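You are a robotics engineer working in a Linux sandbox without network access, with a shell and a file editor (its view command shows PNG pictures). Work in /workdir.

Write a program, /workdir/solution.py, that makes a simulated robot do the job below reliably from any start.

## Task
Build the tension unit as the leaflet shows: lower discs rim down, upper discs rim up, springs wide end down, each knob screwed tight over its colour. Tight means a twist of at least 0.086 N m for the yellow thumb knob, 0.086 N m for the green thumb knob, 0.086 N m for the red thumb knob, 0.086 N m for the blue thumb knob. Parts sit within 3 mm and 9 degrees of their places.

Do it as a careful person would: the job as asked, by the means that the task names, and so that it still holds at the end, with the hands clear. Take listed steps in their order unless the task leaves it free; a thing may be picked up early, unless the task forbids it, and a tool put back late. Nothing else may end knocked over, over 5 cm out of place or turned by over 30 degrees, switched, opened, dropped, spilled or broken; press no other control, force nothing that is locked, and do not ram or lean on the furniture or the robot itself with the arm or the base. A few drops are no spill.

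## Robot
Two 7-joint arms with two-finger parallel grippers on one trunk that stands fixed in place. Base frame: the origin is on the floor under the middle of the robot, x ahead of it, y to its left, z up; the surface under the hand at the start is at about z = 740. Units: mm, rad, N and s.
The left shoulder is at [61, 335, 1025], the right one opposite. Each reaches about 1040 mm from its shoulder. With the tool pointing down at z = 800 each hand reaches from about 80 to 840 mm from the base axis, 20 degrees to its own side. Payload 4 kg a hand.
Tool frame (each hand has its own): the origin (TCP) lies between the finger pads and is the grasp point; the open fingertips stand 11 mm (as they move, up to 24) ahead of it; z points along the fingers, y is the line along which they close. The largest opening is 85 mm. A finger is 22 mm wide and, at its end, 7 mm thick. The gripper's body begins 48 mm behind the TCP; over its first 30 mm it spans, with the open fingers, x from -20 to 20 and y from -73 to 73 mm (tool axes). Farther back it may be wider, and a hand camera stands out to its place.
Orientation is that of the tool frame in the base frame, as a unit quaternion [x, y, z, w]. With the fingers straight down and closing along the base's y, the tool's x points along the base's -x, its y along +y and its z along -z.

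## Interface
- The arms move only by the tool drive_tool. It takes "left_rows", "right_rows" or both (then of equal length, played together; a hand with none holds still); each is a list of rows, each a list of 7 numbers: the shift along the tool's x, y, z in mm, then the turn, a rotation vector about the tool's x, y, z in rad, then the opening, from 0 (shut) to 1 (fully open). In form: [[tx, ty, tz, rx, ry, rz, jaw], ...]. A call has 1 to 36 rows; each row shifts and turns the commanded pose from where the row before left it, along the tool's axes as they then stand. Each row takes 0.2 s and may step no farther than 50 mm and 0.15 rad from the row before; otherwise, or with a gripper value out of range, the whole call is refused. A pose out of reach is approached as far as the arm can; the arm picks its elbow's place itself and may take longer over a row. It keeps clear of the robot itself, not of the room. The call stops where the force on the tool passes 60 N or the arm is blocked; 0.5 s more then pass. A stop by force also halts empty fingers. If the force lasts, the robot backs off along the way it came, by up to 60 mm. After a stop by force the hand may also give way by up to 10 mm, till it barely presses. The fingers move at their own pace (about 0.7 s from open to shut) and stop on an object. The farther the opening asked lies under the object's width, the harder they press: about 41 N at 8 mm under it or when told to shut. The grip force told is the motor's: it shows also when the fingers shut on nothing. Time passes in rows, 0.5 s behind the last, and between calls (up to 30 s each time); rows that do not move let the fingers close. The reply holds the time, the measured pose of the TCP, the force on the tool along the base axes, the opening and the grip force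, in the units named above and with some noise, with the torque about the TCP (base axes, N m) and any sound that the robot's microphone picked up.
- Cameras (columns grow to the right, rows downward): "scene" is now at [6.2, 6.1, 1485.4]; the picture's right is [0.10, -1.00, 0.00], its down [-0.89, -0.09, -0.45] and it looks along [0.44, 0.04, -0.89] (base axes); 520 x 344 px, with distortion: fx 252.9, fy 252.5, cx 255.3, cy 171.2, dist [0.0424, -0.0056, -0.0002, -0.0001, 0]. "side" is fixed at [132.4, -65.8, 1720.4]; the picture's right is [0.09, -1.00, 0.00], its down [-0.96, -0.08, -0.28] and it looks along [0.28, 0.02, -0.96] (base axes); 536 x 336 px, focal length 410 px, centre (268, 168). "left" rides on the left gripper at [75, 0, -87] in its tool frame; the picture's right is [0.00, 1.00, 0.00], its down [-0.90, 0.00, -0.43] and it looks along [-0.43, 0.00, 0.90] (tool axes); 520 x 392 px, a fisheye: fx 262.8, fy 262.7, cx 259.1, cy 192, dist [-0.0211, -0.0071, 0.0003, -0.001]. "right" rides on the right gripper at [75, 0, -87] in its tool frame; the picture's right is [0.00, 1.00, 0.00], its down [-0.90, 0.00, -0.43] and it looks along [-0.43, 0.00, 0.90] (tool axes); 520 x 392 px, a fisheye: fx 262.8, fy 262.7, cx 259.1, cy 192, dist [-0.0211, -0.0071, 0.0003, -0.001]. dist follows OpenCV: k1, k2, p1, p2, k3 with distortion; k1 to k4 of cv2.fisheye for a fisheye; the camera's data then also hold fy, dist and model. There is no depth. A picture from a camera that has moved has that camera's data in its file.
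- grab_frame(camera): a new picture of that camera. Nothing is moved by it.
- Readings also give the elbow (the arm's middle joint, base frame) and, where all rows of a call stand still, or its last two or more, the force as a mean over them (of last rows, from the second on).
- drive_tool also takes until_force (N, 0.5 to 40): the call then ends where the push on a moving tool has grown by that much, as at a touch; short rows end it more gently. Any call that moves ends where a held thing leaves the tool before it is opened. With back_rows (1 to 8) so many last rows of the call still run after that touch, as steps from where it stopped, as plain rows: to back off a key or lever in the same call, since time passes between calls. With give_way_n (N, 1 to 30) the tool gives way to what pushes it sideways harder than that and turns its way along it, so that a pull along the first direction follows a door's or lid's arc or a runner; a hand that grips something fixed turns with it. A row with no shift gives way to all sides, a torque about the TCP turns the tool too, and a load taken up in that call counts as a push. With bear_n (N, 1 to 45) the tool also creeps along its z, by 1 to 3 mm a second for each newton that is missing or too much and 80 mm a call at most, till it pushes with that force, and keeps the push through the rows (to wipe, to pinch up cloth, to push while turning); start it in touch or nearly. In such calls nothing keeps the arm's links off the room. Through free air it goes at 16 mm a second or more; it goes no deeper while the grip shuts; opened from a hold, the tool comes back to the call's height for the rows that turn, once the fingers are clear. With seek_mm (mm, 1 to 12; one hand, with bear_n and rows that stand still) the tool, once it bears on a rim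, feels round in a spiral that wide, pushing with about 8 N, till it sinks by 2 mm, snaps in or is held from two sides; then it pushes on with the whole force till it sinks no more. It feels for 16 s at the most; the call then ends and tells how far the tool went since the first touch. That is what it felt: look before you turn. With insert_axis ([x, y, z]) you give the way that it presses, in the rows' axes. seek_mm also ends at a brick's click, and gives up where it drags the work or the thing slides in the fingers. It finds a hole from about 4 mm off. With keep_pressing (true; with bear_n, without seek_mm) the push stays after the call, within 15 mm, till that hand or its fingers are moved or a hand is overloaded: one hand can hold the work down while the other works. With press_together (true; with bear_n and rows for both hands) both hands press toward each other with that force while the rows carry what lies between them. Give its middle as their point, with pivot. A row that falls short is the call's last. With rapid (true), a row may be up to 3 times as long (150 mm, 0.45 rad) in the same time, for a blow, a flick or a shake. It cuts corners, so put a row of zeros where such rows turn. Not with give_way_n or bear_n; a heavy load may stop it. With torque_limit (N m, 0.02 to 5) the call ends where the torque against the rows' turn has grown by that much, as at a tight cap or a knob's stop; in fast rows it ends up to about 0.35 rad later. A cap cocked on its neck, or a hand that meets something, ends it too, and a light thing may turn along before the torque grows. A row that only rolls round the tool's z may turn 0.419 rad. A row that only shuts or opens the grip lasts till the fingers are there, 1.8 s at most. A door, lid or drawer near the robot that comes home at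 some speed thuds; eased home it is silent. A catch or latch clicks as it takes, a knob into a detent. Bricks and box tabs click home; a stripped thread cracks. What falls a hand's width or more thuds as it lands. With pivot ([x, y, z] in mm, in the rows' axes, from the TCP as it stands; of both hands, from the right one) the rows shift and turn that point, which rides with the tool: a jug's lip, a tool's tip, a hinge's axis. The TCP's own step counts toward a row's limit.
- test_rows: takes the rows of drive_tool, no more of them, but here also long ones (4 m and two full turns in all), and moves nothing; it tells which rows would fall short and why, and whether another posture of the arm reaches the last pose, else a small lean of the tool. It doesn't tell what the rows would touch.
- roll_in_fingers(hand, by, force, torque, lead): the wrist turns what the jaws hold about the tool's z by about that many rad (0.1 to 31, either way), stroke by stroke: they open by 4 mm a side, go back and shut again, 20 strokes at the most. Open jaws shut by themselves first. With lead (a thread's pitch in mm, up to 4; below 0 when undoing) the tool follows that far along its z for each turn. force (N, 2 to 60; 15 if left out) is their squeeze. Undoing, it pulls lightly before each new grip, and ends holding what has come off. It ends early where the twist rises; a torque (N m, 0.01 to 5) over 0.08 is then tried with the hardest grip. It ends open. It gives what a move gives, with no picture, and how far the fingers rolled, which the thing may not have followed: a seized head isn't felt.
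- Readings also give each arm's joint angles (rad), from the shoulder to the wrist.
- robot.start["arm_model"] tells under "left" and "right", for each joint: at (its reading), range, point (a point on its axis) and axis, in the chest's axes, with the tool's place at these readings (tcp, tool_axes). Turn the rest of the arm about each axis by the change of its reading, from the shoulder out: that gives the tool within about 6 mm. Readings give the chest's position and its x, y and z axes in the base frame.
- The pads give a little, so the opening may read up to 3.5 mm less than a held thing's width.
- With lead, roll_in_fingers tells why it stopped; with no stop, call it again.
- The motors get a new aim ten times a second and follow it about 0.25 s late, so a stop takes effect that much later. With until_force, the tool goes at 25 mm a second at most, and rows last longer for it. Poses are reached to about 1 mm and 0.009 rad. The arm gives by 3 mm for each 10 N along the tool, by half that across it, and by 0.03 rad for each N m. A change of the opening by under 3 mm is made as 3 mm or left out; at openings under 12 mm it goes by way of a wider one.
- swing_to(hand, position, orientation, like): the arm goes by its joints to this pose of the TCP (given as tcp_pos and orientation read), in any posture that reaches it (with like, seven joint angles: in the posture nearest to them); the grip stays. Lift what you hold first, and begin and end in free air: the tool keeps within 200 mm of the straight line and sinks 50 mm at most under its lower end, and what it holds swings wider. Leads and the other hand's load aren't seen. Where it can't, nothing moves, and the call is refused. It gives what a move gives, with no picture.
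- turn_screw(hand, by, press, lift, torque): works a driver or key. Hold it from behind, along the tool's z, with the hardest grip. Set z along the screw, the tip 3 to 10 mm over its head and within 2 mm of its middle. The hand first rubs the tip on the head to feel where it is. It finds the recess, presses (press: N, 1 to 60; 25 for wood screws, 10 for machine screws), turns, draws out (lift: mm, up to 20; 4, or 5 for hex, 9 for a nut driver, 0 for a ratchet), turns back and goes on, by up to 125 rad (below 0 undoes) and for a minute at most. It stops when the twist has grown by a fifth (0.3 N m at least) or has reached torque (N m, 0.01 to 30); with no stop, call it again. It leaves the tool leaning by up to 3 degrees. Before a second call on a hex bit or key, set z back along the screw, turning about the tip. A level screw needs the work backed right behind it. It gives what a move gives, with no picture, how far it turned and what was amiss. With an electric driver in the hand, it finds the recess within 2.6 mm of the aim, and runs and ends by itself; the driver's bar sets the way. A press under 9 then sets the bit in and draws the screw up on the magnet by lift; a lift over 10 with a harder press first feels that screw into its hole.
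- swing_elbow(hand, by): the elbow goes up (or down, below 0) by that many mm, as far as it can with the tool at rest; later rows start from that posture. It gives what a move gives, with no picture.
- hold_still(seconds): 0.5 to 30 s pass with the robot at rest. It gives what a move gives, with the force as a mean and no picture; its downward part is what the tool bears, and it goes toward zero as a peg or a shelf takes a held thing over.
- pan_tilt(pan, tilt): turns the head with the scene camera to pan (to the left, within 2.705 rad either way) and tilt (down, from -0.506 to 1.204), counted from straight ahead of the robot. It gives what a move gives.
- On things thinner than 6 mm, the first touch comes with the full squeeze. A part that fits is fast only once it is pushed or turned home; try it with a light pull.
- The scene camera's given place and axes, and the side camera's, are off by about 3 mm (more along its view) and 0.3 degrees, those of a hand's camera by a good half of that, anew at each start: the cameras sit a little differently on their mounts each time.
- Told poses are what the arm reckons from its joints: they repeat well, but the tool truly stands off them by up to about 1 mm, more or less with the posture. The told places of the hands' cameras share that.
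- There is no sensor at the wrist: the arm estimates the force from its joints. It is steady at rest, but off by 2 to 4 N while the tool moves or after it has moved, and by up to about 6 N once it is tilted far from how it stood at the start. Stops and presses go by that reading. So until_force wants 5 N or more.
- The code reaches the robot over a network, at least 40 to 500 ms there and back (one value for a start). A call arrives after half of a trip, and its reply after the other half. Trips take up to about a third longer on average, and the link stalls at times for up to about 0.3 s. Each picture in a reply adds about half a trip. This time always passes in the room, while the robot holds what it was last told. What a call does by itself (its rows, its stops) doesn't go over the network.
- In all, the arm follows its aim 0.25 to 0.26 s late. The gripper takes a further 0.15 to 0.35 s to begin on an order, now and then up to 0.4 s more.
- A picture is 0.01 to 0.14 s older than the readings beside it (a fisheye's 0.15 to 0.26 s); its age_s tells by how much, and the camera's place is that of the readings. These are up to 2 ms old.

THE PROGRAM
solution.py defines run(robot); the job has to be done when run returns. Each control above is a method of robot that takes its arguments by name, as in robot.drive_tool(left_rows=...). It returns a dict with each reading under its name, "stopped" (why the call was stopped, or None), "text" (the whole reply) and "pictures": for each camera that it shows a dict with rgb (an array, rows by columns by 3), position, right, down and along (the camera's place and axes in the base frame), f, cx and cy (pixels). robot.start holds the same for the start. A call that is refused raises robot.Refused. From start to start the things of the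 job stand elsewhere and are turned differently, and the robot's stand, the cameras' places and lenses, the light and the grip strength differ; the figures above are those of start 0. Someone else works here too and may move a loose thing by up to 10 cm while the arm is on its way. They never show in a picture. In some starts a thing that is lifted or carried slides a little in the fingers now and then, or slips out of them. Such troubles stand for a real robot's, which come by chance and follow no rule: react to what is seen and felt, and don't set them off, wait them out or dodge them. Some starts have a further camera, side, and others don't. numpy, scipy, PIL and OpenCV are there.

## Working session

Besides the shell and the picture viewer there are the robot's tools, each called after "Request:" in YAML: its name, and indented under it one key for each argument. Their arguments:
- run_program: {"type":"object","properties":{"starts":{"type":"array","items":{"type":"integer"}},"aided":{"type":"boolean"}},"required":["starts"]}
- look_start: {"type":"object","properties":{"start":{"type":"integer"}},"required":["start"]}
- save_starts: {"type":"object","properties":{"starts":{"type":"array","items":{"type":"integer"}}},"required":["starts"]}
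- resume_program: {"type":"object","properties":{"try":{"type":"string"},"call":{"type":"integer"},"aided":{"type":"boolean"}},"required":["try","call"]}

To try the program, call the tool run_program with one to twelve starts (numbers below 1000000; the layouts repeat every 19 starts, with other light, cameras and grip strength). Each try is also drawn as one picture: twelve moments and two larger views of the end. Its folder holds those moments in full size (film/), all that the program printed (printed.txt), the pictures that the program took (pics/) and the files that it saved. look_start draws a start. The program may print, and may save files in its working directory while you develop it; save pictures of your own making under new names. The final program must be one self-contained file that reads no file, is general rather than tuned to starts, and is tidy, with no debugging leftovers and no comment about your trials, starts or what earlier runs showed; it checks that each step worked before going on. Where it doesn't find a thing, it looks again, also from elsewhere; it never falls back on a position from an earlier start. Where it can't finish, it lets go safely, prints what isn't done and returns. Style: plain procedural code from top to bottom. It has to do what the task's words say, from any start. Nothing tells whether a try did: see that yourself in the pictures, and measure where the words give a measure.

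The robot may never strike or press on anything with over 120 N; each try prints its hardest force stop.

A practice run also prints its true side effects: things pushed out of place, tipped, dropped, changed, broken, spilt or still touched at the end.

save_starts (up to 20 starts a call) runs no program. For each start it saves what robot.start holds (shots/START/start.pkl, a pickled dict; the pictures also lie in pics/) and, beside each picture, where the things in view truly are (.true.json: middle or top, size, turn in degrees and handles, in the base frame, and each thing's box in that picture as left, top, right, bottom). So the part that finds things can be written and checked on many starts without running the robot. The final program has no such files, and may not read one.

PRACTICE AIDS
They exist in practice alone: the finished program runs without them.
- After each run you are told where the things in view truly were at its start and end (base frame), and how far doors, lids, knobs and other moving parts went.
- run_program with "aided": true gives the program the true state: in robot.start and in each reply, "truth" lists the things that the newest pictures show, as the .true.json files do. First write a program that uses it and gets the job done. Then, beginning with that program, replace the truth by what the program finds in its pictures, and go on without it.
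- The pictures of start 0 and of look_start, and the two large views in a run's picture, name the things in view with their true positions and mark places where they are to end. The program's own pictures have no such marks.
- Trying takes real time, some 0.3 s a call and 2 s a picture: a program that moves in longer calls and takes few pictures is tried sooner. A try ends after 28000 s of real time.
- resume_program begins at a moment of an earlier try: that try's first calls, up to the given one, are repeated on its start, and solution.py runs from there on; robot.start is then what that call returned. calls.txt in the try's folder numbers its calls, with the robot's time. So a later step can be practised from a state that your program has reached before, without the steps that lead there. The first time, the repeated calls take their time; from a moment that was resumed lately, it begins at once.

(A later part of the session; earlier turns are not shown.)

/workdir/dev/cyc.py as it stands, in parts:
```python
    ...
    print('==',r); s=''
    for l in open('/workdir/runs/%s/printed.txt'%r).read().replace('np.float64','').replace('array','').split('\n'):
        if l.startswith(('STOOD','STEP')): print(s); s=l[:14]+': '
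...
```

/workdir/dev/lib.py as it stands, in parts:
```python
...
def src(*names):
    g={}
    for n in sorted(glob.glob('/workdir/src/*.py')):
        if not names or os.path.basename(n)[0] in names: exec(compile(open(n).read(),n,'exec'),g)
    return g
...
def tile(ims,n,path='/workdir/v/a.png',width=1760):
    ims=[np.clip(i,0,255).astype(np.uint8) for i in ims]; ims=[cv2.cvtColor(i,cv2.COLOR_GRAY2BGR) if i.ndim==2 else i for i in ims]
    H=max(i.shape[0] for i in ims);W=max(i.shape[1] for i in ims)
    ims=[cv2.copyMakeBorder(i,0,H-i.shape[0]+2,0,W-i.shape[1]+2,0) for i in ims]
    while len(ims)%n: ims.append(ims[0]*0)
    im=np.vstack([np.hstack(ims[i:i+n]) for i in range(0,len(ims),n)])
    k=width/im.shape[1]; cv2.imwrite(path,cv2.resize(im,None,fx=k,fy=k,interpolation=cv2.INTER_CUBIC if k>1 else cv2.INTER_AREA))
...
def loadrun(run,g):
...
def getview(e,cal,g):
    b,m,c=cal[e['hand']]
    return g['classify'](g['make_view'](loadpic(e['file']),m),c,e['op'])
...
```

View /workdir/runs/041_start40/film.png

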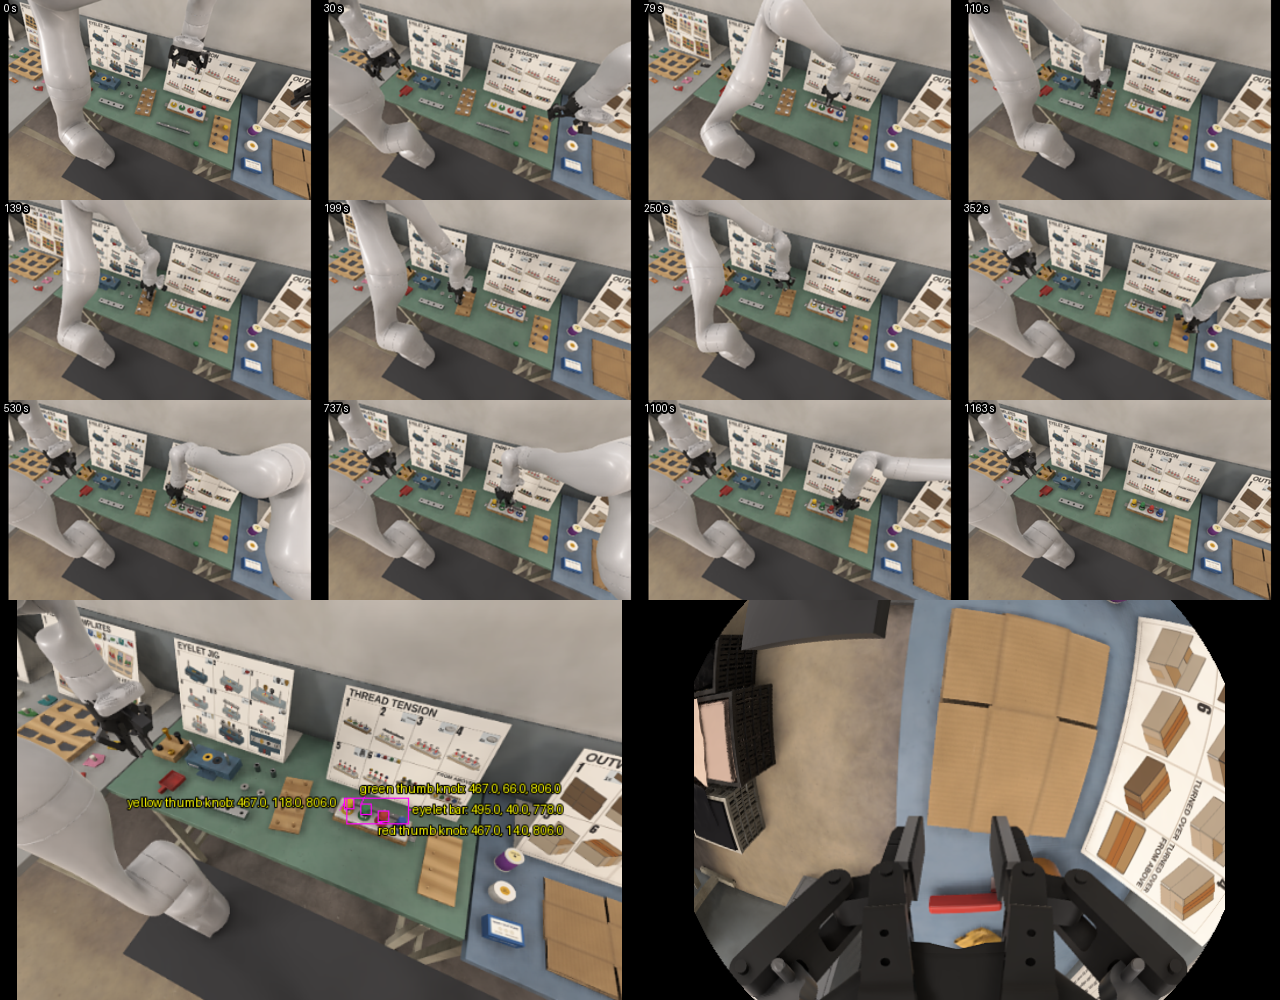

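```bash
cd /workdir; sed -n 262,310p runs/041_start53/printed.txt | cut -c1-210 | sed 's/ q \[.*\] \[/ [/; s/np.float64//g'; echo ------; grep -n -B3 -A1 " swing " runs/041_start57/printed.txt runs/041_start60/printed.txt | sed "s/{'position.*} //" | cut -c1-250
```

```text
   #146 pic left t=None
   near (array([0., 4., 0.]), 0.95)
   costs [(2.6, 0.99, 757), (11.9, -0.99, 755), (16.9, 0.01, 755), (19.2, -0.1, 753), (26.7, 0.03, 755)]
   fit spring [476.08  13.9  757.18] [0. 0. 1.] misfit 0.017 moved [-1.44 -2.78  5.24]
   plan namespace(cost=(3.4332580986012244), pose=array([476.08,  13.9 , 774.18,   1.41,   0.  ,   0.  ]), pitch=(0.0), offset=array([ 0.,  0., 17.]), up=array([ 0.,  0., -1.]), direct=True,
   #147 t=329.6 drive l n=5  [476.1, 13.6, 797.7] yaw 1.414 z(0.002 0.001) op 27.1 g 0.1 F [-0.7, -2.3, -0.7] Tz -0.01 q [ 0.37  0.84 -0.49  1.54  0.48  0.88  0.7 ] 
   #148 t=331.5 drive l n=5 {'until_force': 12} [475.2, 14.2, 773.8] yaw 1.414 z(0.002 0.001) op 27.1 g 0.1 F [1.2, -1.3, 0.8] Tz -0.02 q [ 0.38  0.88 -0.47  1.56  0.5   0.83  0.69] 
   #149 t=332.9 drive l n=1  [475.6, 14.2, 774.4] yaw 1.414 z(0.002 0.001) op 13.9 g 20.0 F [0.2, -0.5, 0.7] Tz -0.09 q [ 0.38  0.88 -0.47  1.56  0.5   0.83  0.69] 
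   #150 t=334.9 drive l n=26  [437.7, 27.8, 806.4] yaw 1.264 z(0.003 -0.000) op 0.0 g 15.8 F [-0.7, -3.1, -0.6] Tz -0.05 ['stopped in row 6 (left hand): the held th
LOST [437.7   27.8  806.4    1.26   0.    -0.  ]
   #151 t=339.5 drive l n=19  [437.9, 67.7, 939.6] yaw -0.313 z(-0.001 -0.006) op 85.1 g 0.0 F [0.1, -2.6, -1.3] Tz -0.01 q [-0.03  0.7  -1.07  1.6   0.64  1.23  2.29] 
   #152 pic left t=None
   #153 t=341.4 drive l n=3  [437.8, -12.5, 939.6] yaw -0.446 z(-0.003 0.003) op 85.1 g 0.0 F [0.1, -0.6, -1.1] Tz -0.04 q [ 0.2   0.8  -1.04  1.41  0.69  1.32  2.32] 
   #154 pic left t=None
   #155 t=345.0 drive l n=10  [567.2, 266.2, 874.5] yaw 0.164 z(0.000 0.000) op 85.1 g 0.0 F [0.0, -1.2, -2.0] Tz 0.0 q [-0.37  0.83 -0.9   1.51  0.69  1.14  2.31] 
   #156 pic left t=None
   #157 t=347.7 drive l n=7  [537.3, 190.6, 875.1] yaw 0.012 z(-0.002 -0.000) op 85.1 g 0.1 F [0.3, -2.2, 1.1] Tz 0.14 q [-0.24  0.82 -0.93  1.56  0.7   1.13  2.28] 
   #158 pic left t=None
   #159 t=350.4 drive l n=7  [567.5, 116.0, 874.8] yaw 0.098 z(0.002 0.002) op 85.1 g 0.1 F [0.8, -1.4, -1.4] Tz 0.08 q [-0.03  0.89 -0.86  1.35  0.69  1.21  2.16] 
   #160 pic left t=None
   stray 0.045460815338400344 [529.48 230.69 769.95]
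   hands [(12.3, 'left'), (30.5, 'right')]
   #161 t=354.6 drive l n=10  [468.4, 328.5, 854.0] yaw 0.092 z(0.000 -0.002) op 27.7 g 0.1 F [0.0, -1.1, -1.3] Tz 0.13 q [-0.62  0.71 -0.95  1.89  0.72  0.93  2.37] 
   #162 pic left t=None
   near None
   hands [(19.3, 'left'), (47.7, 'right')]
   #163 t=357.4 drive l n=5  [498.3, 409.6, 853.6] yaw 0.158 z(0.000 0.000) op 27.7 g 0.0 F [-0.4, 0.1, -0.4] Tz 0.04 q [-0.76  0.76 -0.93  1.77  0.73  0.99  2.52] 
   #164 pic left t=None
   near None
   hands [(15.0, 'left')]
   #165 t=359.5 drive l n=2  [532.3, 420.3, 853.5] yaw 0.176 z(0.002 0.000) op 27.7 g 0.1 F [-0.9, -0.7, -1.1] Tz 0.17 q [-0.72  0.82 -0.91  1.65  0.73  1.05  2.55] 
   #166 pic left t=None
   near None
   hands [(10.4, 'left'), (14.8, 'right')]
   #167 t=364.7 drive l n=15  [500.6, -22.5, 854.5] yaw -0.578 z(0.001 0.004) op 27.7 g 0.0 F [-0.2, -2.5, -0.5] Tz 0.1 q [ 0.23  0.99 -0.97  1.31  0.82  1.25  2.49] 
   #168 pic left t=None
   near (array([2., 0., 0.]), 0.95)
   #169 t=366.6 drive l n=3  [445.6, 13.2, 854.1] yaw -0.574 z(0.002 -0.001) op 27.7 g 0.3 F [0.0, -1.4, 0.3] Tz -0.05 q [ 0.13  0.9  -1.01  1.58  0.82  1.14  2.38] 
   #170 pic left t=None
   near (array([0., 0., 0.]), 0.95)
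   costs [(3.4, 1.0, 756), (14.2, -0.99, 755), (21.5, 0.0, 754), (24.0, -0.1, 754), (26.0, -0.1, 753)]
   fit spring [445.29  13.83 756.38] [0. 0. 1.] misfit 0.024 moved [-0.23  1.15  4.44]
   plan namespace(cost=(2.8415332558253774), pose=array([445.29,  13.83, 773.38,  -0.57,   0.  ,   0.  ]), pitch=(0.0), offset=array([ 0.,  0., 17.]), up=array([ 0.,  0., -1.]), direct=True,
   #171 t=369.5 drive l n=4  [445.6, 13.3, 796.1] yaw -0.576 z(-0.002 0.001) op 27.7 g 0.0 F [0.6, 0.8, -0.7] Tz 0.09 q [ 0.16  0.98 -0.94  1.62  0.9   1.03  2.32] 
   #172 t=371.3 drive l n=5 {'until_force': 12} [445.9, 13.5, 773.3] yaw -0.576 z(-0.002 0.001) op 27.7 g 0.0 F [-1.4, 0.0, 0.0] Tz 0.17 q [ 0.18  1.01 -0.91  1.64  0.93  0.99  2.3 ] 
   #173 t=373.0 drive l n=1  [446.0, 13.5, 773.7] yaw -0.568 z(0.000 0.000) op 13.2 g 19.8 F [-1.4, 0.5, 0.8] Tz 0.13 q [ 0.18  1.01 -0.91  1.64  0.93  0.98  2.29] 
   #174 t=377.0 drive l n=16  [517.3, 165.2, 838.8] yaw -0.235 z(-0.002 -0.002) op 13.2 g 19.4 F [-0.9, -1.1, 0.5] Tz 0.12 q [-0.19  0.87 -0.94  1.64  0.79  1.05  2.38] 
   #175 t=379.0 drive l n=6 {'until_force': 8} [517.0, 164.7, 810.9] yaw -0.235 z(-0.002 -0.002) op 13.2 g 19.9 F [-0.9, -0.5, 0.3] Tz 0.11 q [-0.18  0.92 -0.92  1.66  0.84  1.    2.35] 
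   #176 t=380.2 drive l n=1  [516.9, 164.6, 810.9] yaw -0.224 z(-0.002 -0.002) op 23.8 g 0.1 F [-0.4, -1.0, 0.4] Tz 0.13 q [-0.18  0.92 -0.92  1.66  0.84  1.    2.34] 
------
runs/041_start57/printed.txt-1-   #1 t=3.8 drive r n=14  [289.5, -590.2, 1009.9] yaw -1.442 z(0.000 0.000) op 85.2 g 0.1 F [-0.3, -0.5, 1.3] Tz -0.11 q [ 1.19 -0.64  1.45  1.86  0.65  1.41  1.8 ] 
runs/041_start57/printed.txt:2:   #2 t=9.8 swing r n=0 [290.0, -589.8, 1010.2] yaw -1.442 z(0.003 0.000) op 85.2 g 0.0 F [-1.6, -2.8, 0.6] Tz -0.01 q [-0.86  0.14 -0.01  1.83  0.    1.17  2.55] 
runs/041_start57/printed.txt-3-   #3 t=13.4 drive l n=14  [289.9, 589.6, 1009.0] yaw 1.442 z(-0.002 -0.001) op 85.2 g 0.1 F [-0.2, 0.2, -1.2] Tz 0.14 q [-0.73  0.14  0.14  1.84 -0.02  1.17  2.57] 
--
runs/041_start60/printed.txt-1-   #1 t=4.0 drive r n=14  [289.5, -589.8, 1010.2] yaw -1.445 z(0.000 -0.003) op 85.2 g 0.1 F [-0.8, -0.4, -1.7] Tz 0.07 q [-0.65  0.13  0.23  1.84 -0.03  1.17  2.59] 
runs/041_start60/printed.txt-2-   #2 t=7.6 drive l n=14  [290.2, 589.6, 1009.9] yaw 1.442 z(-0.000 -0.006) op 85.2 g 0.0 F [0.4, -0.9, -0.8] Tz -0.12 q [ 1.23 -0.74  1.36  1.86  0.72  1.5   1.7 ] 
runs/041_start60/printed.txt:3:   #3 t=13.8 swing l n=0 [290.3, 590.1, 1010.3] yaw 1.439 z(0.000 0.000) op 85.2 g 0.1 F [0.0, -0.7, -0.9] Tz -0.02 q [-0.85  0.14  0.    1.83  0.    1.17  2.55] 
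runs/041_start60/printed.txt-4-   #4 t=19.4 drive r n=23  [559.2, 252.9, 855.3] yaw -1.343 z(0.126 0.154) op 85.2 g 0.1 F [-2.4, -1.5, -2.2] Tz -0.12 q [ 0.82  1.21 -0.2   0.43  0.19  1.31  0.9 ] 
```

```bash
cd /workdir; sed -n 250,335p runs/041_start57/printed.txt | grep -v " pic " | sed 's/ q \[[^]]*\]//; s/np.float64//g' | cut -c1-170
```

```text
   costs [(13.5, 1.0, 755), (25.5, -0.24, 754), (26.5, -0.11, 753), (26.6, -0.23, 753), (30.4, -0.11, 753)]
   fit spring [ 495.33 -192.32  754.96] [0. 0. 1.] misfit 0.092 moved [1.53 1.64 2.95]
   plan namespace(cost=(0.4794319152185244), pose=array([ 495.33, -192.32,  772.51,   -0.76,    0.  ,    0.  ]), pitch=(0.0), offset=array([ 0.  ,  0.  , 17.55]), up=arra
   #138 t=276.4 drive l n=4  [495.4, -192.7, 795.7] yaw -0.762 z(-0.003 0.003) op 27.2 g 0.0 F [-0.6, 0.3, -0.2] Tz -0.02 
   #139 t=277.9 drive l n=5 {'until_force': 12} [495.0, -192.2, 772.4] yaw -0.762 z(-0.003 0.003) op 27.2 g 0.1 F [-0.4, 0.3, 1.4] Tz 0.17 
   #140 t=279.3 drive l n=1  [495.1, -192.4, 772.7] yaw -0.754 z(-0.003 0.003) op 14.5 g 40.7 F [-0.1, 0.3, 1.3] Tz 0.15 
   #141 t=282.2 drive l n=18  [435.4, 16.8, 819.3] yaw -0.491 z(0.003 -0.003) op 0.0 g 32.8 F [-0.7, 0.0, -1.0] Tz 0.05 ['stopped in row 12 (left hand): the held thing le
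LOST [435.4   16.8  819.3   -0.49   0.    -0.  ]
   #142 t=284.0 drive l n=6  [435.2, 57.0, 940.3] yaw -0.339 z(0.004 -0.001) op 85.2 g 0.0 F [-0.8, 0.9, -1.3] Tz 0.03 
   #144 t=285.3 drive l n=3  [435.3, -23.6, 940.2] yaw -0.460 z(-0.002 -0.001) op 85.2 g 0.1 F [-0.8, 1.2, -0.5] Tz 0.05 
   #146 t=287.8 drive l n=7  [565.8, 65.3, 874.7] yaw -0.186 z(0.000 0.002) op 85.2 g 0.0 F [-0.9, 0.1, 0.5] Tz 0.12 
   #148 t=289.9 drive l n=7  [535.8, -10.5, 875.0] yaw -0.325 z(-0.002 -0.002) op 85.2 g 0.1 F [-0.8, 0.9, -0.6] Tz 0.02 
   #150 t=292.1 drive l n=7  [565.4, -84.7, 875.1] yaw -0.192 z(-0.004 0.000) op 85.2 g 0.0 F [-1.6, -0.9, -0.2] Tz 0.06 
   stray 0.0695353045788415 [ 493.78 -107.95  770.06]
   hands [(14.3, 'left'), (16.3, 'right')]
   #152 t=295.5 drive l n=8  [457.0, -195.1, 853.7] yaw 0.018 z(0.006 0.000) op 27.2 g 0.0 F [0.6, 0.9, -2.1] Tz 0.07 
   near (array([0., 2., 0.]), 0.94)
   #154 t=296.9 drive l n=3  [391.5, -195.9, 854.7] yaw 0.018 z(0.002 -0.002) op 27.2 g 0.1 F [0.4, 0.8, -1.1] Tz 0.03 
   near (array([0., 0., 0.]), 0.95)
   costs [(5.6, 0.99, 757), (16.8, -0.99, 755), (22.0, 0.01, 754), (22.9, -0.1, 753), (26.0, -0.11, 753)]
   fit spring [ 390.12 -195.94  756.75] [0. 0. 1.] misfit 0.039 moved [-1.67  0.01  4.74]
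   plan namespace(cost=(3.765141626101188), pose=array([ 390.12, -195.94,  773.75,    1.19,    0.  ,    0.  ]), pitch=(0.0), offset=array([ 0.,  0., 17.]), up=array([ 0.,
   #156 t=301.2 drive l n=13  [390.4, -196.1, 796.8] yaw 1.184 z(-0.003 0.001) op 27.2 g 0.1 F [-0.1, 0.5, 0.7] Tz 0.13 
   #157 t=302.8 drive l n=5 {'until_force': 12} [390.7, -196.0, 773.5] yaw 1.184 z(-0.003 0.001) op 27.2 g 0.2 F [0.2, 1.8, 0.8] Tz 0.16 
   #158 t=304.2 drive l n=1  [390.7, -196.1, 773.9] yaw 1.184 z(-0.003 0.001) op 13.3 g 40.9 F [0.1, 1.3, 1.0] Tz 0.15 
   #159 t=309.6 drive l n=24  [514.9, 15.9, 838.9] yaw -0.483 z(-0.001 0.002) op 13.3 g 40.6 F [-0.2, 1.2, -0.3] Tz 0.12 
   #160 t=311.4 drive l n=6 {'until_force': 8} [515.9, 16.2, 811.7] yaw -0.483 z(0.000 0.002) op 13.3 g 40.9 F [1.0, -1.7, 1.9] Tz 0.03 
   #161 t=312.7 drive l n=1  [515.8, 16.5, 811.4] yaw -0.491 z(0.000 0.002) op 23.1 g 0.0 F [-0.3, 0.5, 0.1] Tz 0.16 
STEP spring at red
   hands [(16.8, 'left'), (15.9, 'right')]
   #162 t=318.1 drive l n=20  [289.9, 590.7, 1010.1] yaw 1.443 z(0.003 -0.003) op 23.1 g 0.1 F [-0.3, 1.0, 0.6] Tz 0.07 
   #163 t=321.3 drive r n=13  [466.8, -257.4, 852.9] yaw -1.205 z(0.003 0.001) op 27.2 g 0.1 F [-1.3, -0.8, 0.9] Tz -0.08 
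   near (array([2., 2., 0.]), 0.95)
   #165 t=322.7 drive r n=3  [443.7, -196.0, 853.9] yaw -1.205 z(0.004 -0.001) op 27.2 g 0.1 F [-0.2, -1.9, -0.6] Tz 0.04 
   near (array([0., 0., 0.]), 0.95)
   costs [(3.0, 0.99, 758), (16.8, -1.0, 755), (22.8, -0.11, 753), (24.6, 0.03, 755), (25.3, -0.11, 753)]
   fit spring [ 444.26 -193.41  757.58] [-0.02  0.15  0.99] misfit 0.020 moved [0.47 2.54 5.57]
   plan namespace(cost=(7.5627350155816835), pose=array([ 443.88, -190.9 ,  774.39,   -1.42,    0.02,   -0.15]), pitch=(-0.00042317245762646394), offset=array([-0.,  0., 
   #167 t=325.5 drive r n=6  [444.0, -191.0, 798.4] yaw -1.423 z(0.022 -0.148) op 27.2 g 0.0 F [0.6, -1.2, 1.0] Tz -0.1 
   #168 t=327.1 drive r n=5 {'until_force': 12} [443.7, -191.0, 774.2] yaw -1.423 z(0.022 -0.145) op 27.2 g 0.0 F [0.1, 0.6, 0.8] Tz 0.05 
   #169 t=328.2 drive r n=1  [444.0, -190.9, 774.4] yaw -1.423 z(0.022 -0.148) op 13.9 g 40.8 F [-1.0, -0.1, 2.9] Tz 0.06 
   #170 t=333.1 drive r n=21  [517.1, -36.3, 837.8] yaw -0.323 z(-0.003 -0.004) op 13.9 g 40.4 F [-1.1, -0.8, 0.5] Tz 0.14 
   #171 t=334.8 drive r n=6 {'until_force': 8} [516.2, -35.9, 809.9] yaw -0.323 z(-0.005 -0.003) op 13.9 g 40.6 F [-2.2, -1.4, 1.3] Tz -0.08 
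   #172 t=336.0 drive r n=1  [517.1, -36.6, 809.9] yaw -0.323 z(-0.000 -0.002) op 22.8 g 0.0 F [-0.6, -0.9, 1.0] Tz -0.09 
STEP spring at blue
   hands [(13.0, 'left'), (24.9, 'right')]
   #173 t=340.8 drive r n=18  [290.9, -590.2, 1008.9] yaw -1.443 z(0.002 -0.001) op 22.8 g 0.1 F [0.4, -0.4, 0.4] Tz -0.06 
   #174 t=343.7 drive l n=10  [318.7, 341.4, 853.3] yaw 1.419 z(0.003 -0.000) op 27.2 g 0.0 F [-1.1, 2.8, -0.1] Tz 0.02 
   near None
   hands [(26.5, 'left')]
   #176 t=346.9 drive l n=10  [622.9, 329.5, 855.2] yaw 1.089 z(0.134 0.259) op 27.2 g 0.1 F [-0.9, 0.0, 0.2] Tz 0.11 
   near None
   hands [(21.4, 'left'), (54.6, 'right')]
   #178 t=350.5 drive l n=11  [531.9, 375.7, 854.9] yaw 1.533 z(0.005 0.135) op 27.2 g 0.0 F [-1.1, 0.9, -0.9] Tz 0.06 
   near (array([-70., -34.,   0.]), 0.72)
   hands [(962.8, 'left')]
   #180 t=354.5 drive l n=14  [493.8, 567.2, 854.3] yaw 0.493 z(0.000 0.006) op 27.2 g 0.1 F [-0.1, -0.2, -1.0] Tz 0.11 
   near None
   #182 t=358.5 drive l n=16  [515.6, 30.1, 979.9] yaw -0.387 z(-0.004 0.003) op 85.2 g 0.0 F [0.5, 1.7, -0.1] Tz 0.02 
   #184 t=360.6 drive l n=7  [495.8, 189.8, 980.2] yaw -0.122 z(0.004 -0.002) op 85.2 g 0.0 F [0.3, -0.9, -0.5] Tz 0.11 
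   #186 t=362.6 drive l n=6  [405.7, 270.1, 980.3] yaw 0.020 z(-0.002 -0.000) op 85.2 g 0.1 F [0.5, 0.3, -0.6] Tz 0.05 
   #188 t=364.9 drive l n=8  [405.7, 49.6, 980.1] yaw -0.487 z(-0.002 0.000) op 85.2 g 0.0 F [-0.6, 1.8, -0.1] Tz -0.02 
   hands [(10.7, 'left'), (16.0, 'right')]
   #190 t=368.1 drive l n=5  [470.3, 51.5, 854.1] yaw -0.605 z(0.001 0.002) op 27.2 g 0.0 F [-0.6, 0.2, 0.1] Tz 0.0 
   near (array([0., 2., 0.]), 0.93)
   #192 t=369.5 drive l n=3  [435.8, 1.3, 853.9] yaw -0.605 z(0.003 0.003) op 27.2 g 0.0 F [0.5, 1.4, -0.5] Tz 0.07 
   near (array([-2.,  0.,  0.]), 0.94)
```

```bash
cd /workdir; cat dev/lib.py | head -60; cat dev/t54.py; ls runs/041_start57/pics | sed -n 1,200p | tr '\n' ' ' | cut -c1-1500; grep -n "pic" runs/041_start57/printed.txt | awk '{print NR, $2, $4}' | tr '\n' ';' | cut -c1-1500
```

```text
import sys,json,glob,pickle,time,os
import numpy as np, cv2
np.set_printoptions(suppress=True,precision=2,linewidth=200)
def src(*names):
    g={}
    for n in sorted(glob.glob('/workdir/src/*.py')):
        if not names or os.path.basename(n)[0] in names: exec(compile(open(n).read(),n,'exec'),g)
    return g
def loadpic(f):
    p=json.load(open(f[:-4]+'.json')); p['rgb']=cv2.imread(f)[...,::-1].copy(); return p
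def pics(run):
    "number -> (camera, picture)"
    return {int(os.path.basename(f).split('_')[0]):(os.path.basename(f).split('_')[1][:-4],f) for f in sorted(glob.glob(f'/workdir/runs/{run}/pics/*.png')) if not os.path.basename(f).startswith('000')}
def tile(ims,n,path='/workdir/v/a.png',width=1760):
    ims=[np.clip(i,0,255).astype(np.uint8) for i in ims]; ims=[cv2.cvtColor(i,cv2.COLOR_GRAY2BGR) if i.ndim==2 else i for i in ims]
    H=max(i.shape[0] for i in ims);W=max(i.shape[1] for i in ims)
    ims=[cv2.copyMakeBorder(i,0,H-i.shape[0]+2,0,W-i.shape[1]+2,0) for i in ims]
    while len(ims)%n: ims.append(ims[0]*0)
    im=np.vstack([np.hstack(ims[i:i+n]) for i in range(0,len(ims),n)])
    k=width/im.shape[1]; cv2.imwrite(path,cv2.resize(im,None,fx=k,fy=k,interpolation=cv2.INTER_CUBIC if k>1 else cv2.INTER_AREA))
def label(im,t):
    im=np.ascontiguousarray(np.clip(im,0,255).astype(np.uint8)); cv2.putText(im,str(t),(3,14),0,.45,(0,255,255),1); return im
def load014(s,g):
    "list of (entry, view) with calibrated views"
    P=pics(f'014_start{s}'); L=json.load(open(f'/workdir/runs/014_start{s}/log.json')); out=[]; bases={}
    for h in ('left','right'):
        ps=[loadpic(P[n][1]) for n in P if P[n][0]==h]
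        c=[l for l in L if l['tag']=='cal' and l['hand']==h][0]
        b,m=g['fit_base'](ps[:8],np.array(c['base'])); bases[h]=b
        es=[dict(tag='cal',hand=h,jaw=85,thing=None)]*5+[l for l in L if l['tag']!='cal' and l['hand']==h]
        assert len(es)==len(ps)
        out+=[(e,g['make_view'](p,m)) for e,p in zip(es,ps)]
    return out,bases
import re
def loadrun(run,g):
    "entries: dict(step, call, hand, op, file, tag) in order, and per-hand (base, mount, cast)"
    P=pics(run); order=sorted(P); E=[]; step='survey'; op={'left':85,'right':85}; tag=None; cal={}
    for l in open(f'/workdir/runs/{run}/printed.txt'):
        if l.startswith('STEP'): step=l[5:].strip()
        if l.startswith('   hook'): tag=l.split()[1]
        m=re.match(r'\s+#(\d+) t=\S+ \S+ ([lr]) .* op (\S+)',l)
        if m: op[{'l':'left','r':'right'}[m[2]]]=float(m[3]); tag=None
        m=re.match(r'\s+#(\d+) pic (\S+)',l)
        if m:
            n=order[len(E)]; assert P[n][0]==m[2],(n,l)
            E.append(dict(step=step,call=int(m[1]),hand=m[2],op=op.get(m[2]),file=P[n][1],tag=tag))
    f=f'/workdir/dev/cal_{run}.pkl'
    if os.path.exists(f): return E,pickle.load(open(f,'rb'))
    for h in ('left','right'):
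        ps=[loadpic(e['file']) for e in E if e['step']=='survey' and e['hand']==h]
        ms=sorted((g['spot_base'](g['make_view'](p)) for p in ps[:4]),key=lambda m:-m[0])
        b,m=g['fit_base'](ps,np.median([b for _,b in ms[:3]],0))
        cal[h]=(b,m,g['colour_cast']([g['make_view'](p,m) for p in ps],b))
    pickle.dump(cal,open(f,'wb'))
    return E,cal
def getview(e,cal,g):
    b,m,c=cal[e['hand']]
    return g['classify'](g['make_view'](loadpic(e['file']),m),c,e['op'])
def crop(v,g,p,r=22,n=200,img=None):
    px=g['project'](v,p); size=r*v.focal[0]/np.linalg.norm(p-v.origin); st=np.linspace(-size,size,n)
# survey on the saved pictures of every run
from lib import *
from multiprocessing import Pool
from types import SimpleNamespace as NS
import io,contextlib
cv2.setNumThreads(1)
g=src()
def one(run):
    P,cal=calrun(run,g); order=sorted(P)
    job=NS(arms={h:NS() for h in cal},strictness=1.,foreign=[],vacant=[],doubts=[],parts=[])
    def calibrate(job,h):
        b,m,c=cal[h]; job.arms[h].base=b
        return [g['classify'](g['make_view'](loadpic(P[k][1]),m),c,85) for k in [k for k in order if P[k][0]==h][:6+(h=='left')]]
    g['calibrate']=calibrate; g['find_base']=lambda job:None
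    with contextlib.redirect_stdout(io.StringIO()): g['survey'](job)
    s=run+' '
    for k in ('bar','disc','spring','yellow','green','red','blue'):
        a=sorted(p.score for p in job.parts if p.kind==k); s+=f'{k[:3]}{len(a)}'+(':%.2f '%a[0] if a else ' ')
    sp=[p for p in job.parts if p.kind=='spring']
    return s+'| spr wood '+' '.join('%.1f'%p.wood for p in sp)+' | foreign '+' '.join('%s%.2f'%(p.kind[:3],p.score) for p in job.foreign)
runs=[r for r in sorted(os.listdir('../runs')) if r[:3] in sys.argv[1:]]
with Pool(2) as p: print('\n'.join(p.map(one,runs,1)))
000_left.json 000_left.png 000_right.json 000_right.png 000_scene.json 000_scene.png 000_side.json 000_side.png 007_right.json 007_right.png 009_right.json 009_right.png 012_right.json 012_right.png 014_right.json 014_right.png 016_right.json 016_right.png 019_right.json 019_right.png 023_left.json 023_left.png 026_left.json 026_left.png 028_left.json 028_left.png 030_left.json 030_left.png 033_left.json 033_left.png 035_left.json 035_left.png 037_left.json 037_left.png 040_left.json 040_left.png 042_left.json 042_left.png 053_left.json 053_left.png 055_left.json 055_left.png 066_left.json 066_left.png 068_left.json 068_left.png 079_left.json 079_left.png 081_left.json 081_left.png 091_left.json 091_left.png 093_left.json 093_left.png 103_left.json 103_left.png 106_left.json 106_left.png 115_left.json 115_left.png 117_left.json 117_left.png 127_left.json 127_left.png 129_left.json 129_left.png 139_left.json 139_left.png 141_left.json 141_left.png 153_left.json 153_left.png 155_left.json 155_left.png 165_left.json 165_left.png 167_left.json 167_left.png 173_left.json 173_left.png 175_left.json 175_left.png 178_left.json 178_left.png 180_left.json 180_left.png 182_left.json 182_left.png 184_left.json 184_left.png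 186_left.json 186_left.png 197_right.json 197_right.png 199_right.json 199_right.png 209_left.json 209_left.png 211_left.json 211_left.png 213_left.json 213_left.png 215_left.json 215_left.png 217_left.json 217_left.png 220_left.json 220_left.png 222_left.json 222_left
1 #5 right;2 #7 right;3 #9 right;4 #11 right;5 #13 right;6 #15 right;7 #18 left;8 #20 left;9 #22 left;10 #24 left;11 #26 left;12 #28 left;13 #30 left;14 #32 left;15 #34 left;16 #42 left;17 #44 left;18 #52 left;19 #54 left;20 #62 left;21 #64 left;22 #72 left;23 #74 left;24 #82 left;25 #84 left;26 #92 left;27 #94 left;28 #102 left;29 #104 left;30 #112 left;31 #114 left;32 #125 left;33 #127 left;34 #135 left;35 #137 left;36 #143 left;37 #145 left;38 #147 left;39 #149 left;40 #151 left;41 #153 left;42 #155 left;43 #164 right;44 #166 right;45 #175 left;46 #177 left;47 #179 left;48 #181 left;49 #183 left;50 #185 left;51 #187 left;52 #189 left;53 #191 left;54 #193 left;55 #202 right;56 #204 right;57 #232 right;58 #234 right;59 #261 right;60 #263 right;61 #291 right;62 #293 right;
```

```bash
cd /workdir/dev; sed -n 60,100p lib.py; cat > t60.py <<'E'
from lib import *
from types import SimpleNamespace as NS
import io,contextlib
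g=src()
run='041_start57'
E,cal=loadrun(run,g)
job=NS(arms={h:NS() for h in cal},strictness=1.,foreign=[],vacant=[],doubts=[],parts=[])
def calibrate(job,h):
    job.arms[h].base=cal[h][0]
    return [getview(e,cal,g) for e in E if e['step']=='survey' and e['hand']==h]
g['calibrate']=calibrate; g['find_base']=lambda job:None; g['park']=lambda *a:None
with contextlib.redirect_stdout(io.StringIO()): g['survey'](job)
es=[e for e in E if e['call'] in (143,145)]
vs=[getview(e,cal,g) for e in es]
job.strictness=.6
for p in g['list_parts'](job,vs,['spring']): print(p.place,p.score,p.wood)
tile([v.rgb[...,::-1] for v in vs]+[v.maps['spring']*255 for v in vs],2,width=1400)
E
python t60.py
```

```text
    px=g['project'](v,p); size=r*v.focal[0]/np.linalg.norm(p-v.origin); st=np.linspace(-size,size,n)
    return g['sample'](v.rgb if img is None else img,np.stack(np.meshgrid(st,st),-1)+px)
def calrun(run,g):
    "calibration of a run without a log, from its first pictures"
    P=pics(run); order=sorted(P); cal={}
    f=f'/workdir/dev/cal_{run}.pkl'
    if os.path.exists(f): return P,pickle.load(open(f,'rb'))
    for h,n in (('right',6),('left',7)):
        ps=[loadpic(P[k][1]) for k in order if P[k][0]==h][:n]
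        ms=sorted((g['spot_base'](g['make_view'](p)) for p in ps[:4]),key=lambda m:-m[0])
        b,m=g['fit_base'](ps,np.median([b for _,b in ms[:3]],0))
        cal[h]=(b,m,g['colour_cast']([g['make_view'](p,m) for p in ps],b))
    pickle.dump(cal,open(f,'wb'))
    return P,cal
[ 361.79 -297.95  752.01] 0.7657216 8.152311e-06
[377.79 332.05 752.01] 0.83891064 4.2874195e-05
[ 389.79 -197.95  752.01] 0.8381268 0.8327306
[433.79   2.05 752.01] 0.68805236 3.7022117e-05
[471.79 380.05 752.01] 0.8658528 4.8422215e-05
[571.79 362.05 752.01] 0.8664903 5.5707373e-05
```

View /workdir/v/a.png

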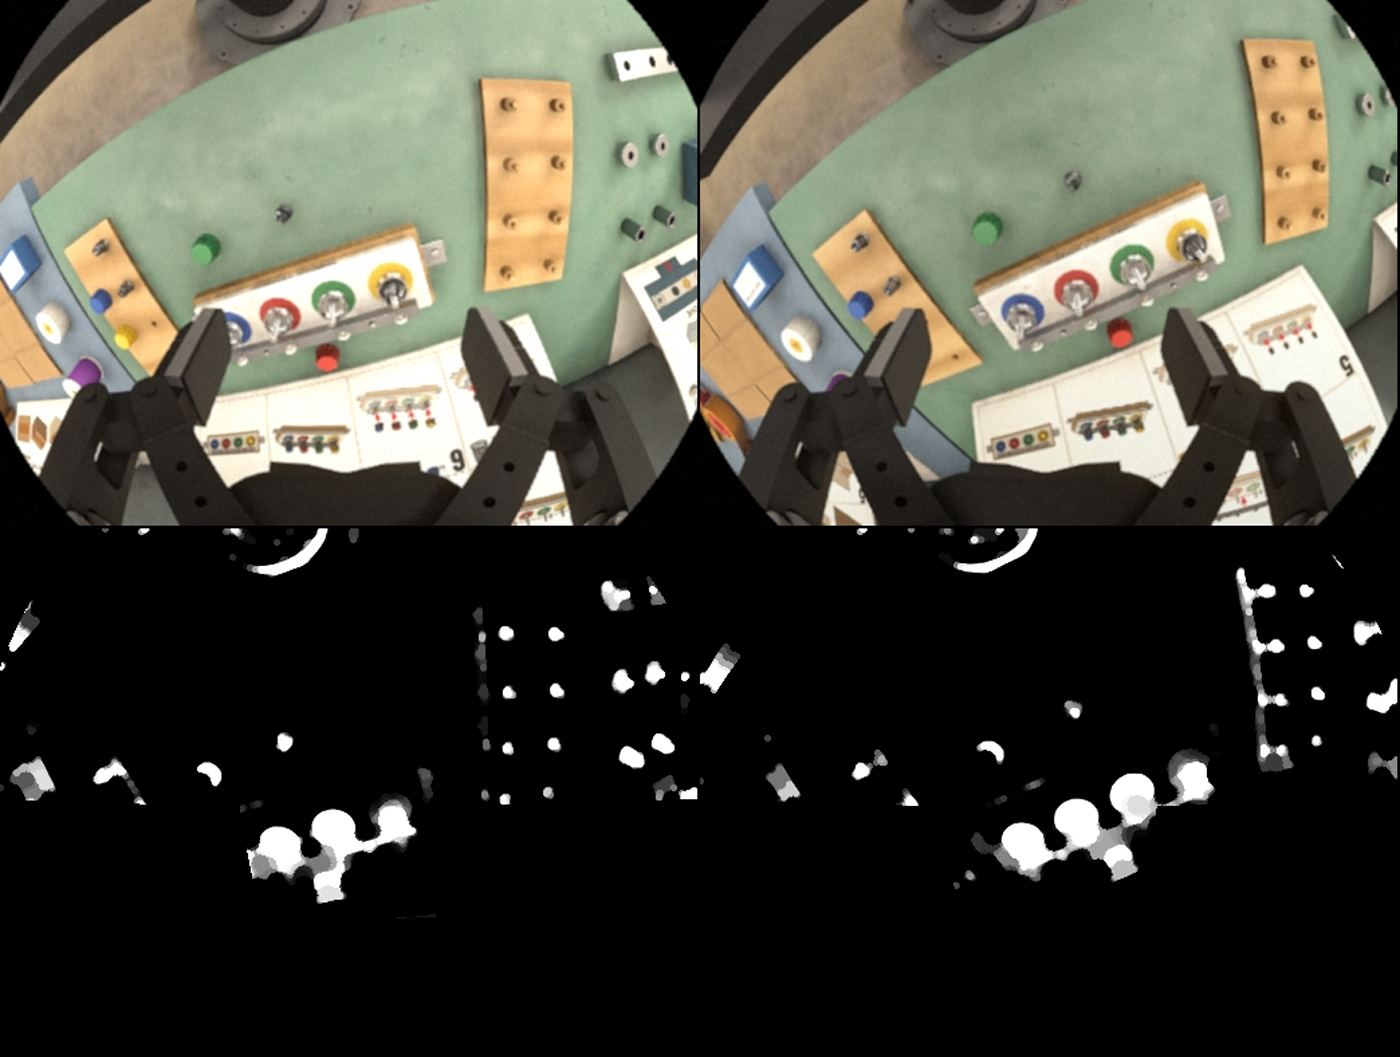

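```bash
cd /workdir; f() { sed -n $2p runs/$1/printed.txt | grep -v " pic " | sed 's/ q \[[^]]*\]//; s/np.float64//g' | cut -c1-230; echo -----; }; f 041_start52 296,326; f 041_start61 314,345
```

```text
STEP knob at yellow
   hands [(24.5, 'left'), (27.2, 'right')]
   #169 t=346.8 drive l n=10  [482.4, -160.4, 853.6] yaw -0.758 z(-0.002 0.001) op 38.0 g 0.0 F [1.0, -0.3, 0.6] Tz -0.21 
   near (array([ 2., -4.,  0.]), 0.94)
   #171 t=348.1 drive l n=3  [434.9, -115.5, 854.6] yaw -0.758 z(0.000 0.000) op 38.0 g 0.1 F [0.9, -0.5, -0.2] Tz -0.31 
   near (array([ 0., -4.,  0.]), 0.94)
   costs [(6.9, 0.99, 757), (11.2, 1.0, 752), (11.2, -0.99, 751), (22.1, -0.98, 756), (23.4, -0.32, 754)]
   fit yellow [ 434.61 -118.37  757.49] [0. 0. 1.] misfit 0.014 moved [-0.32  1.66  5.28]
   plan namespace(cost=(0.9450000000000001), pose=array([ 434.61, -118.37,  774.99,   -0.37,    0.  ,    0.  ]), pitch=(0.0), offset=array([ 0. ,  0. , 17.5]), up=array([ 0.,  0., -1.]), direct=True, jaw=38.0)
   #173 t=351.4 drive l n=7  [434.3, -119.1, 797.8] yaw -0.372 z(0.002 0.002) op 38.0 g 0.1 F [1.3, -0.5, 0.7] Tz -0.16 
   #174 t=352.9 drive l n=5 {'until_force': 12} [434.9, -118.1, 774.5] yaw -0.372 z(0.002 0.002) op 38.0 g 0.1 F [0.7, 0.0, 1.2] Tz -0.12 
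   #175 t=354.3 drive l n=1  [434.9, -117.9, 774.4] yaw -0.372 z(0.002 0.002) op 0.0 g 23.3 F [0.5, 0.2, 1.2] Tz -0.12 
MISSED
   #176 t=355.7 drive l n=1  [434.9, -118.0, 774.4] yaw -0.372 z(0.002 0.002) op 38.0 g 0.1 F [0.6, 0.1, 1.2] Tz -0.11 
   hands [(13.5, 'left'), (13.4, 'right')]
   #177 t=361.3 drive l n=22  [288.9, 590.5, 1009.4] yaw 1.446 z(0.000 0.000) op 38.0 g 0.1 F [0.5, -1.0, 1.3] Tz -0.08 
   #178 t=365.1 drive r n=16  [416.3, -50.5, 854.6] yaw 0.140 z(0.004 0.002) op 38.0 g 0.1 F [-1.7, 1.9, -0.2] Tz 0.1 
   near (array([48.  , 54.  , -5.28]), 0.57)
   hands [(24.2, 'left'), (18.0, 'right')]
   #180 t=367.1 drive r n=3  [463.0, -7.1, 854.8] yaw 0.319 z(0.003 -0.004) op 38.0 g 0.0 F [-1.2, -0.2, -1.0] Tz 0.16 
   near (array([  4., -10.,   0.]), 0.91)
   #182 t=368.4 drive r n=3  [482.3, -64.2, 854.2] yaw 0.317 z(-0.004 0.001) op 38.0 g 0.0 F [-2.4, 0.6, -0.1] Tz 0.07 
   near (array([ 2., -8.,  0.]), 0.95)
   costs [(8.6, 0.99, 758), (18.3, -0.14, 758), (20.2, -1.0, 756), (31.4, 0.08, 759), (32.4, -0.12, 758)]
   fit yellow [483.32 -72.73 758.2 ] [0. 0. 1.] misfit 0.018 moved [-1.29 -0.37  6.  ]
   plan namespace(cost=(0.75), pose=array([483.32, -72.73, 775.7 ,   0.17,   0.  ,   0.  ]), pitch=(0.0), offset=array([ 0. ,  0. , 17.5]), up=array([ 0.,  0., -1.]), direct=True, jaw=38.0)
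-----
   hands [(16.3, 'left'), (16.3, 'right')]
   #176 t=382.6 drive l n=20  [289.3, 589.9, 1009.9] yaw 1.439 z(0.003 0.003) op 22.9 g 0.0 F [-1.2, -0.4, 1.0] Tz -0.1 
   #177 t=385.8 drive r n=13  [481.0, -217.5, 853.5] yaw -1.531 z(0.001 0.001) op 38.1 g 0.0 F [-0.2, 0.3, -0.7] Tz 0.0 
   near (array([ 0., -2.,  0.]), 0.95)
   #179 t=387.2 drive r n=3  [478.5, -153.0, 853.6] yaw -1.531 z(-0.000 0.003) op 38.1 g 0.0 F [0.9, -0.6, -1.1] Tz -0.13 
   near (array([ 0., -4.,  0.]), 0.93)
   costs [(4.4, 0.99, 758), (17.4, -0.99, 756), (32.5, -0.23, 758), (41.8, -0.21, 758), (42.3, -0.27, 758)]
   fit yellow [ 478.33 -155.49  758.08] [0. 0. 1.] misfit 0.009 moved [-0.07  1.45  5.75]
   plan namespace(cost=(3.0900000000000003), pose=array([ 478.33, -155.49,  775.58,   -1.54,    0.  ,    0.  ]), pitch=(0.0), offset=array([ 0. ,  0. , 17.5]), up=array([ 0.,  0., -1.]), direct=True, jaw=38.0)
   #181 t=389.4 drive r n=4  [478.7, -155.6, 797.8] yaw -1.543 z(-0.000 0.003) op 38.1 g 0.0 F [0.3, 0.0, -0.2] Tz -0.03 
   #182 t=391.0 drive r n=5 {'until_force': 12} [477.7, -155.4, 775.1] yaw -1.543 z(-0.000 0.003) op 38.1 g 0.0 F [0.9, 0.0, -0.5] Tz 0.01 
   #183 t=392.2 drive r n=1  [478.3, -155.5, 775.6] yaw -1.543 z(0.001 0.001) op 0.0 g 19.7 F [-0.1, 1.1, -1.0] Tz 0.0 
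MISSED
   #184 t=393.6 drive r n=1  [478.3, -155.5, 775.6] yaw -1.543 z(0.001 0.001) op 38.1 g 0.1 F [-0.1, 1.2, -1.0] Tz 0.0 
   hands [(20.6, 'left'), (16.9, 'right')]
   #185 t=401.0 drive r n=31  [410.4, -151.0, 854.4] yaw 1.627 z(-0.001 -0.001) op 38.1 g 0.0 F [1.7, 0.2, -0.6] Tz -0.02 
   near (array([32.  , 26.  , -5.75]), 0.88)
   hands [(18.5, 'left'), (10.3, 'right')]
   #187 t=409.6 drive r n=36  [483.5, -80.3, 853.8] yaw -0.186 z(-0.001 -0.008) op 38.1 g 0.0 F [0.8, -1.1, -0.1] Tz -0.11 
   #188 t=411.6 drive r n=7  [491.9, -72.1, 853.7] yaw 0.303 z(0.000 -0.002) op 38.1 g 0.1 F [-1.3, 0.9, -0.3] Tz -0.05 
   near (array([0., 0., 0.]), 0.94)
   #190 t=413.0 drive r n=3  [510.2, -129.8, 854.2] yaw 0.301 z(0.000 -0.002) op 38.1 g 0.0 F [-0.7, 0.5, -0.8] Tz -0.11 
   near (array([0., 2., 0.]), 0.95)
   costs [(6.3, 1.0, 756), (28.6, -1.0, 755), (33.3, -0.18, 758), (35.2, -0.18, 758), (39.3, 0.09, 759)]
   fit yellow [ 509.14 -128.37  756.37] [0. 0. 1.] misfit 0.014 moved [-1.19 -0.88  4.04]
   plan namespace(cost=(0.36), pose=array([ 509.14, -128.37,  773.87,    0.31,    0.  ,    0.  ]), pitch=(0.0), offset=array([ 0. ,  0. , 17.5]), up=array([ 0.,  0., -1.]), direct=True, jaw=38.0)
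   #192 t=415.4 drive r n=4  [508.9, -128.5, 796.4] yaw 0.313 z(-0.002 -0.002) op 38.1 g 0.0 F [0.4, 0.4, 0.6] Tz -0.07 
-----
```

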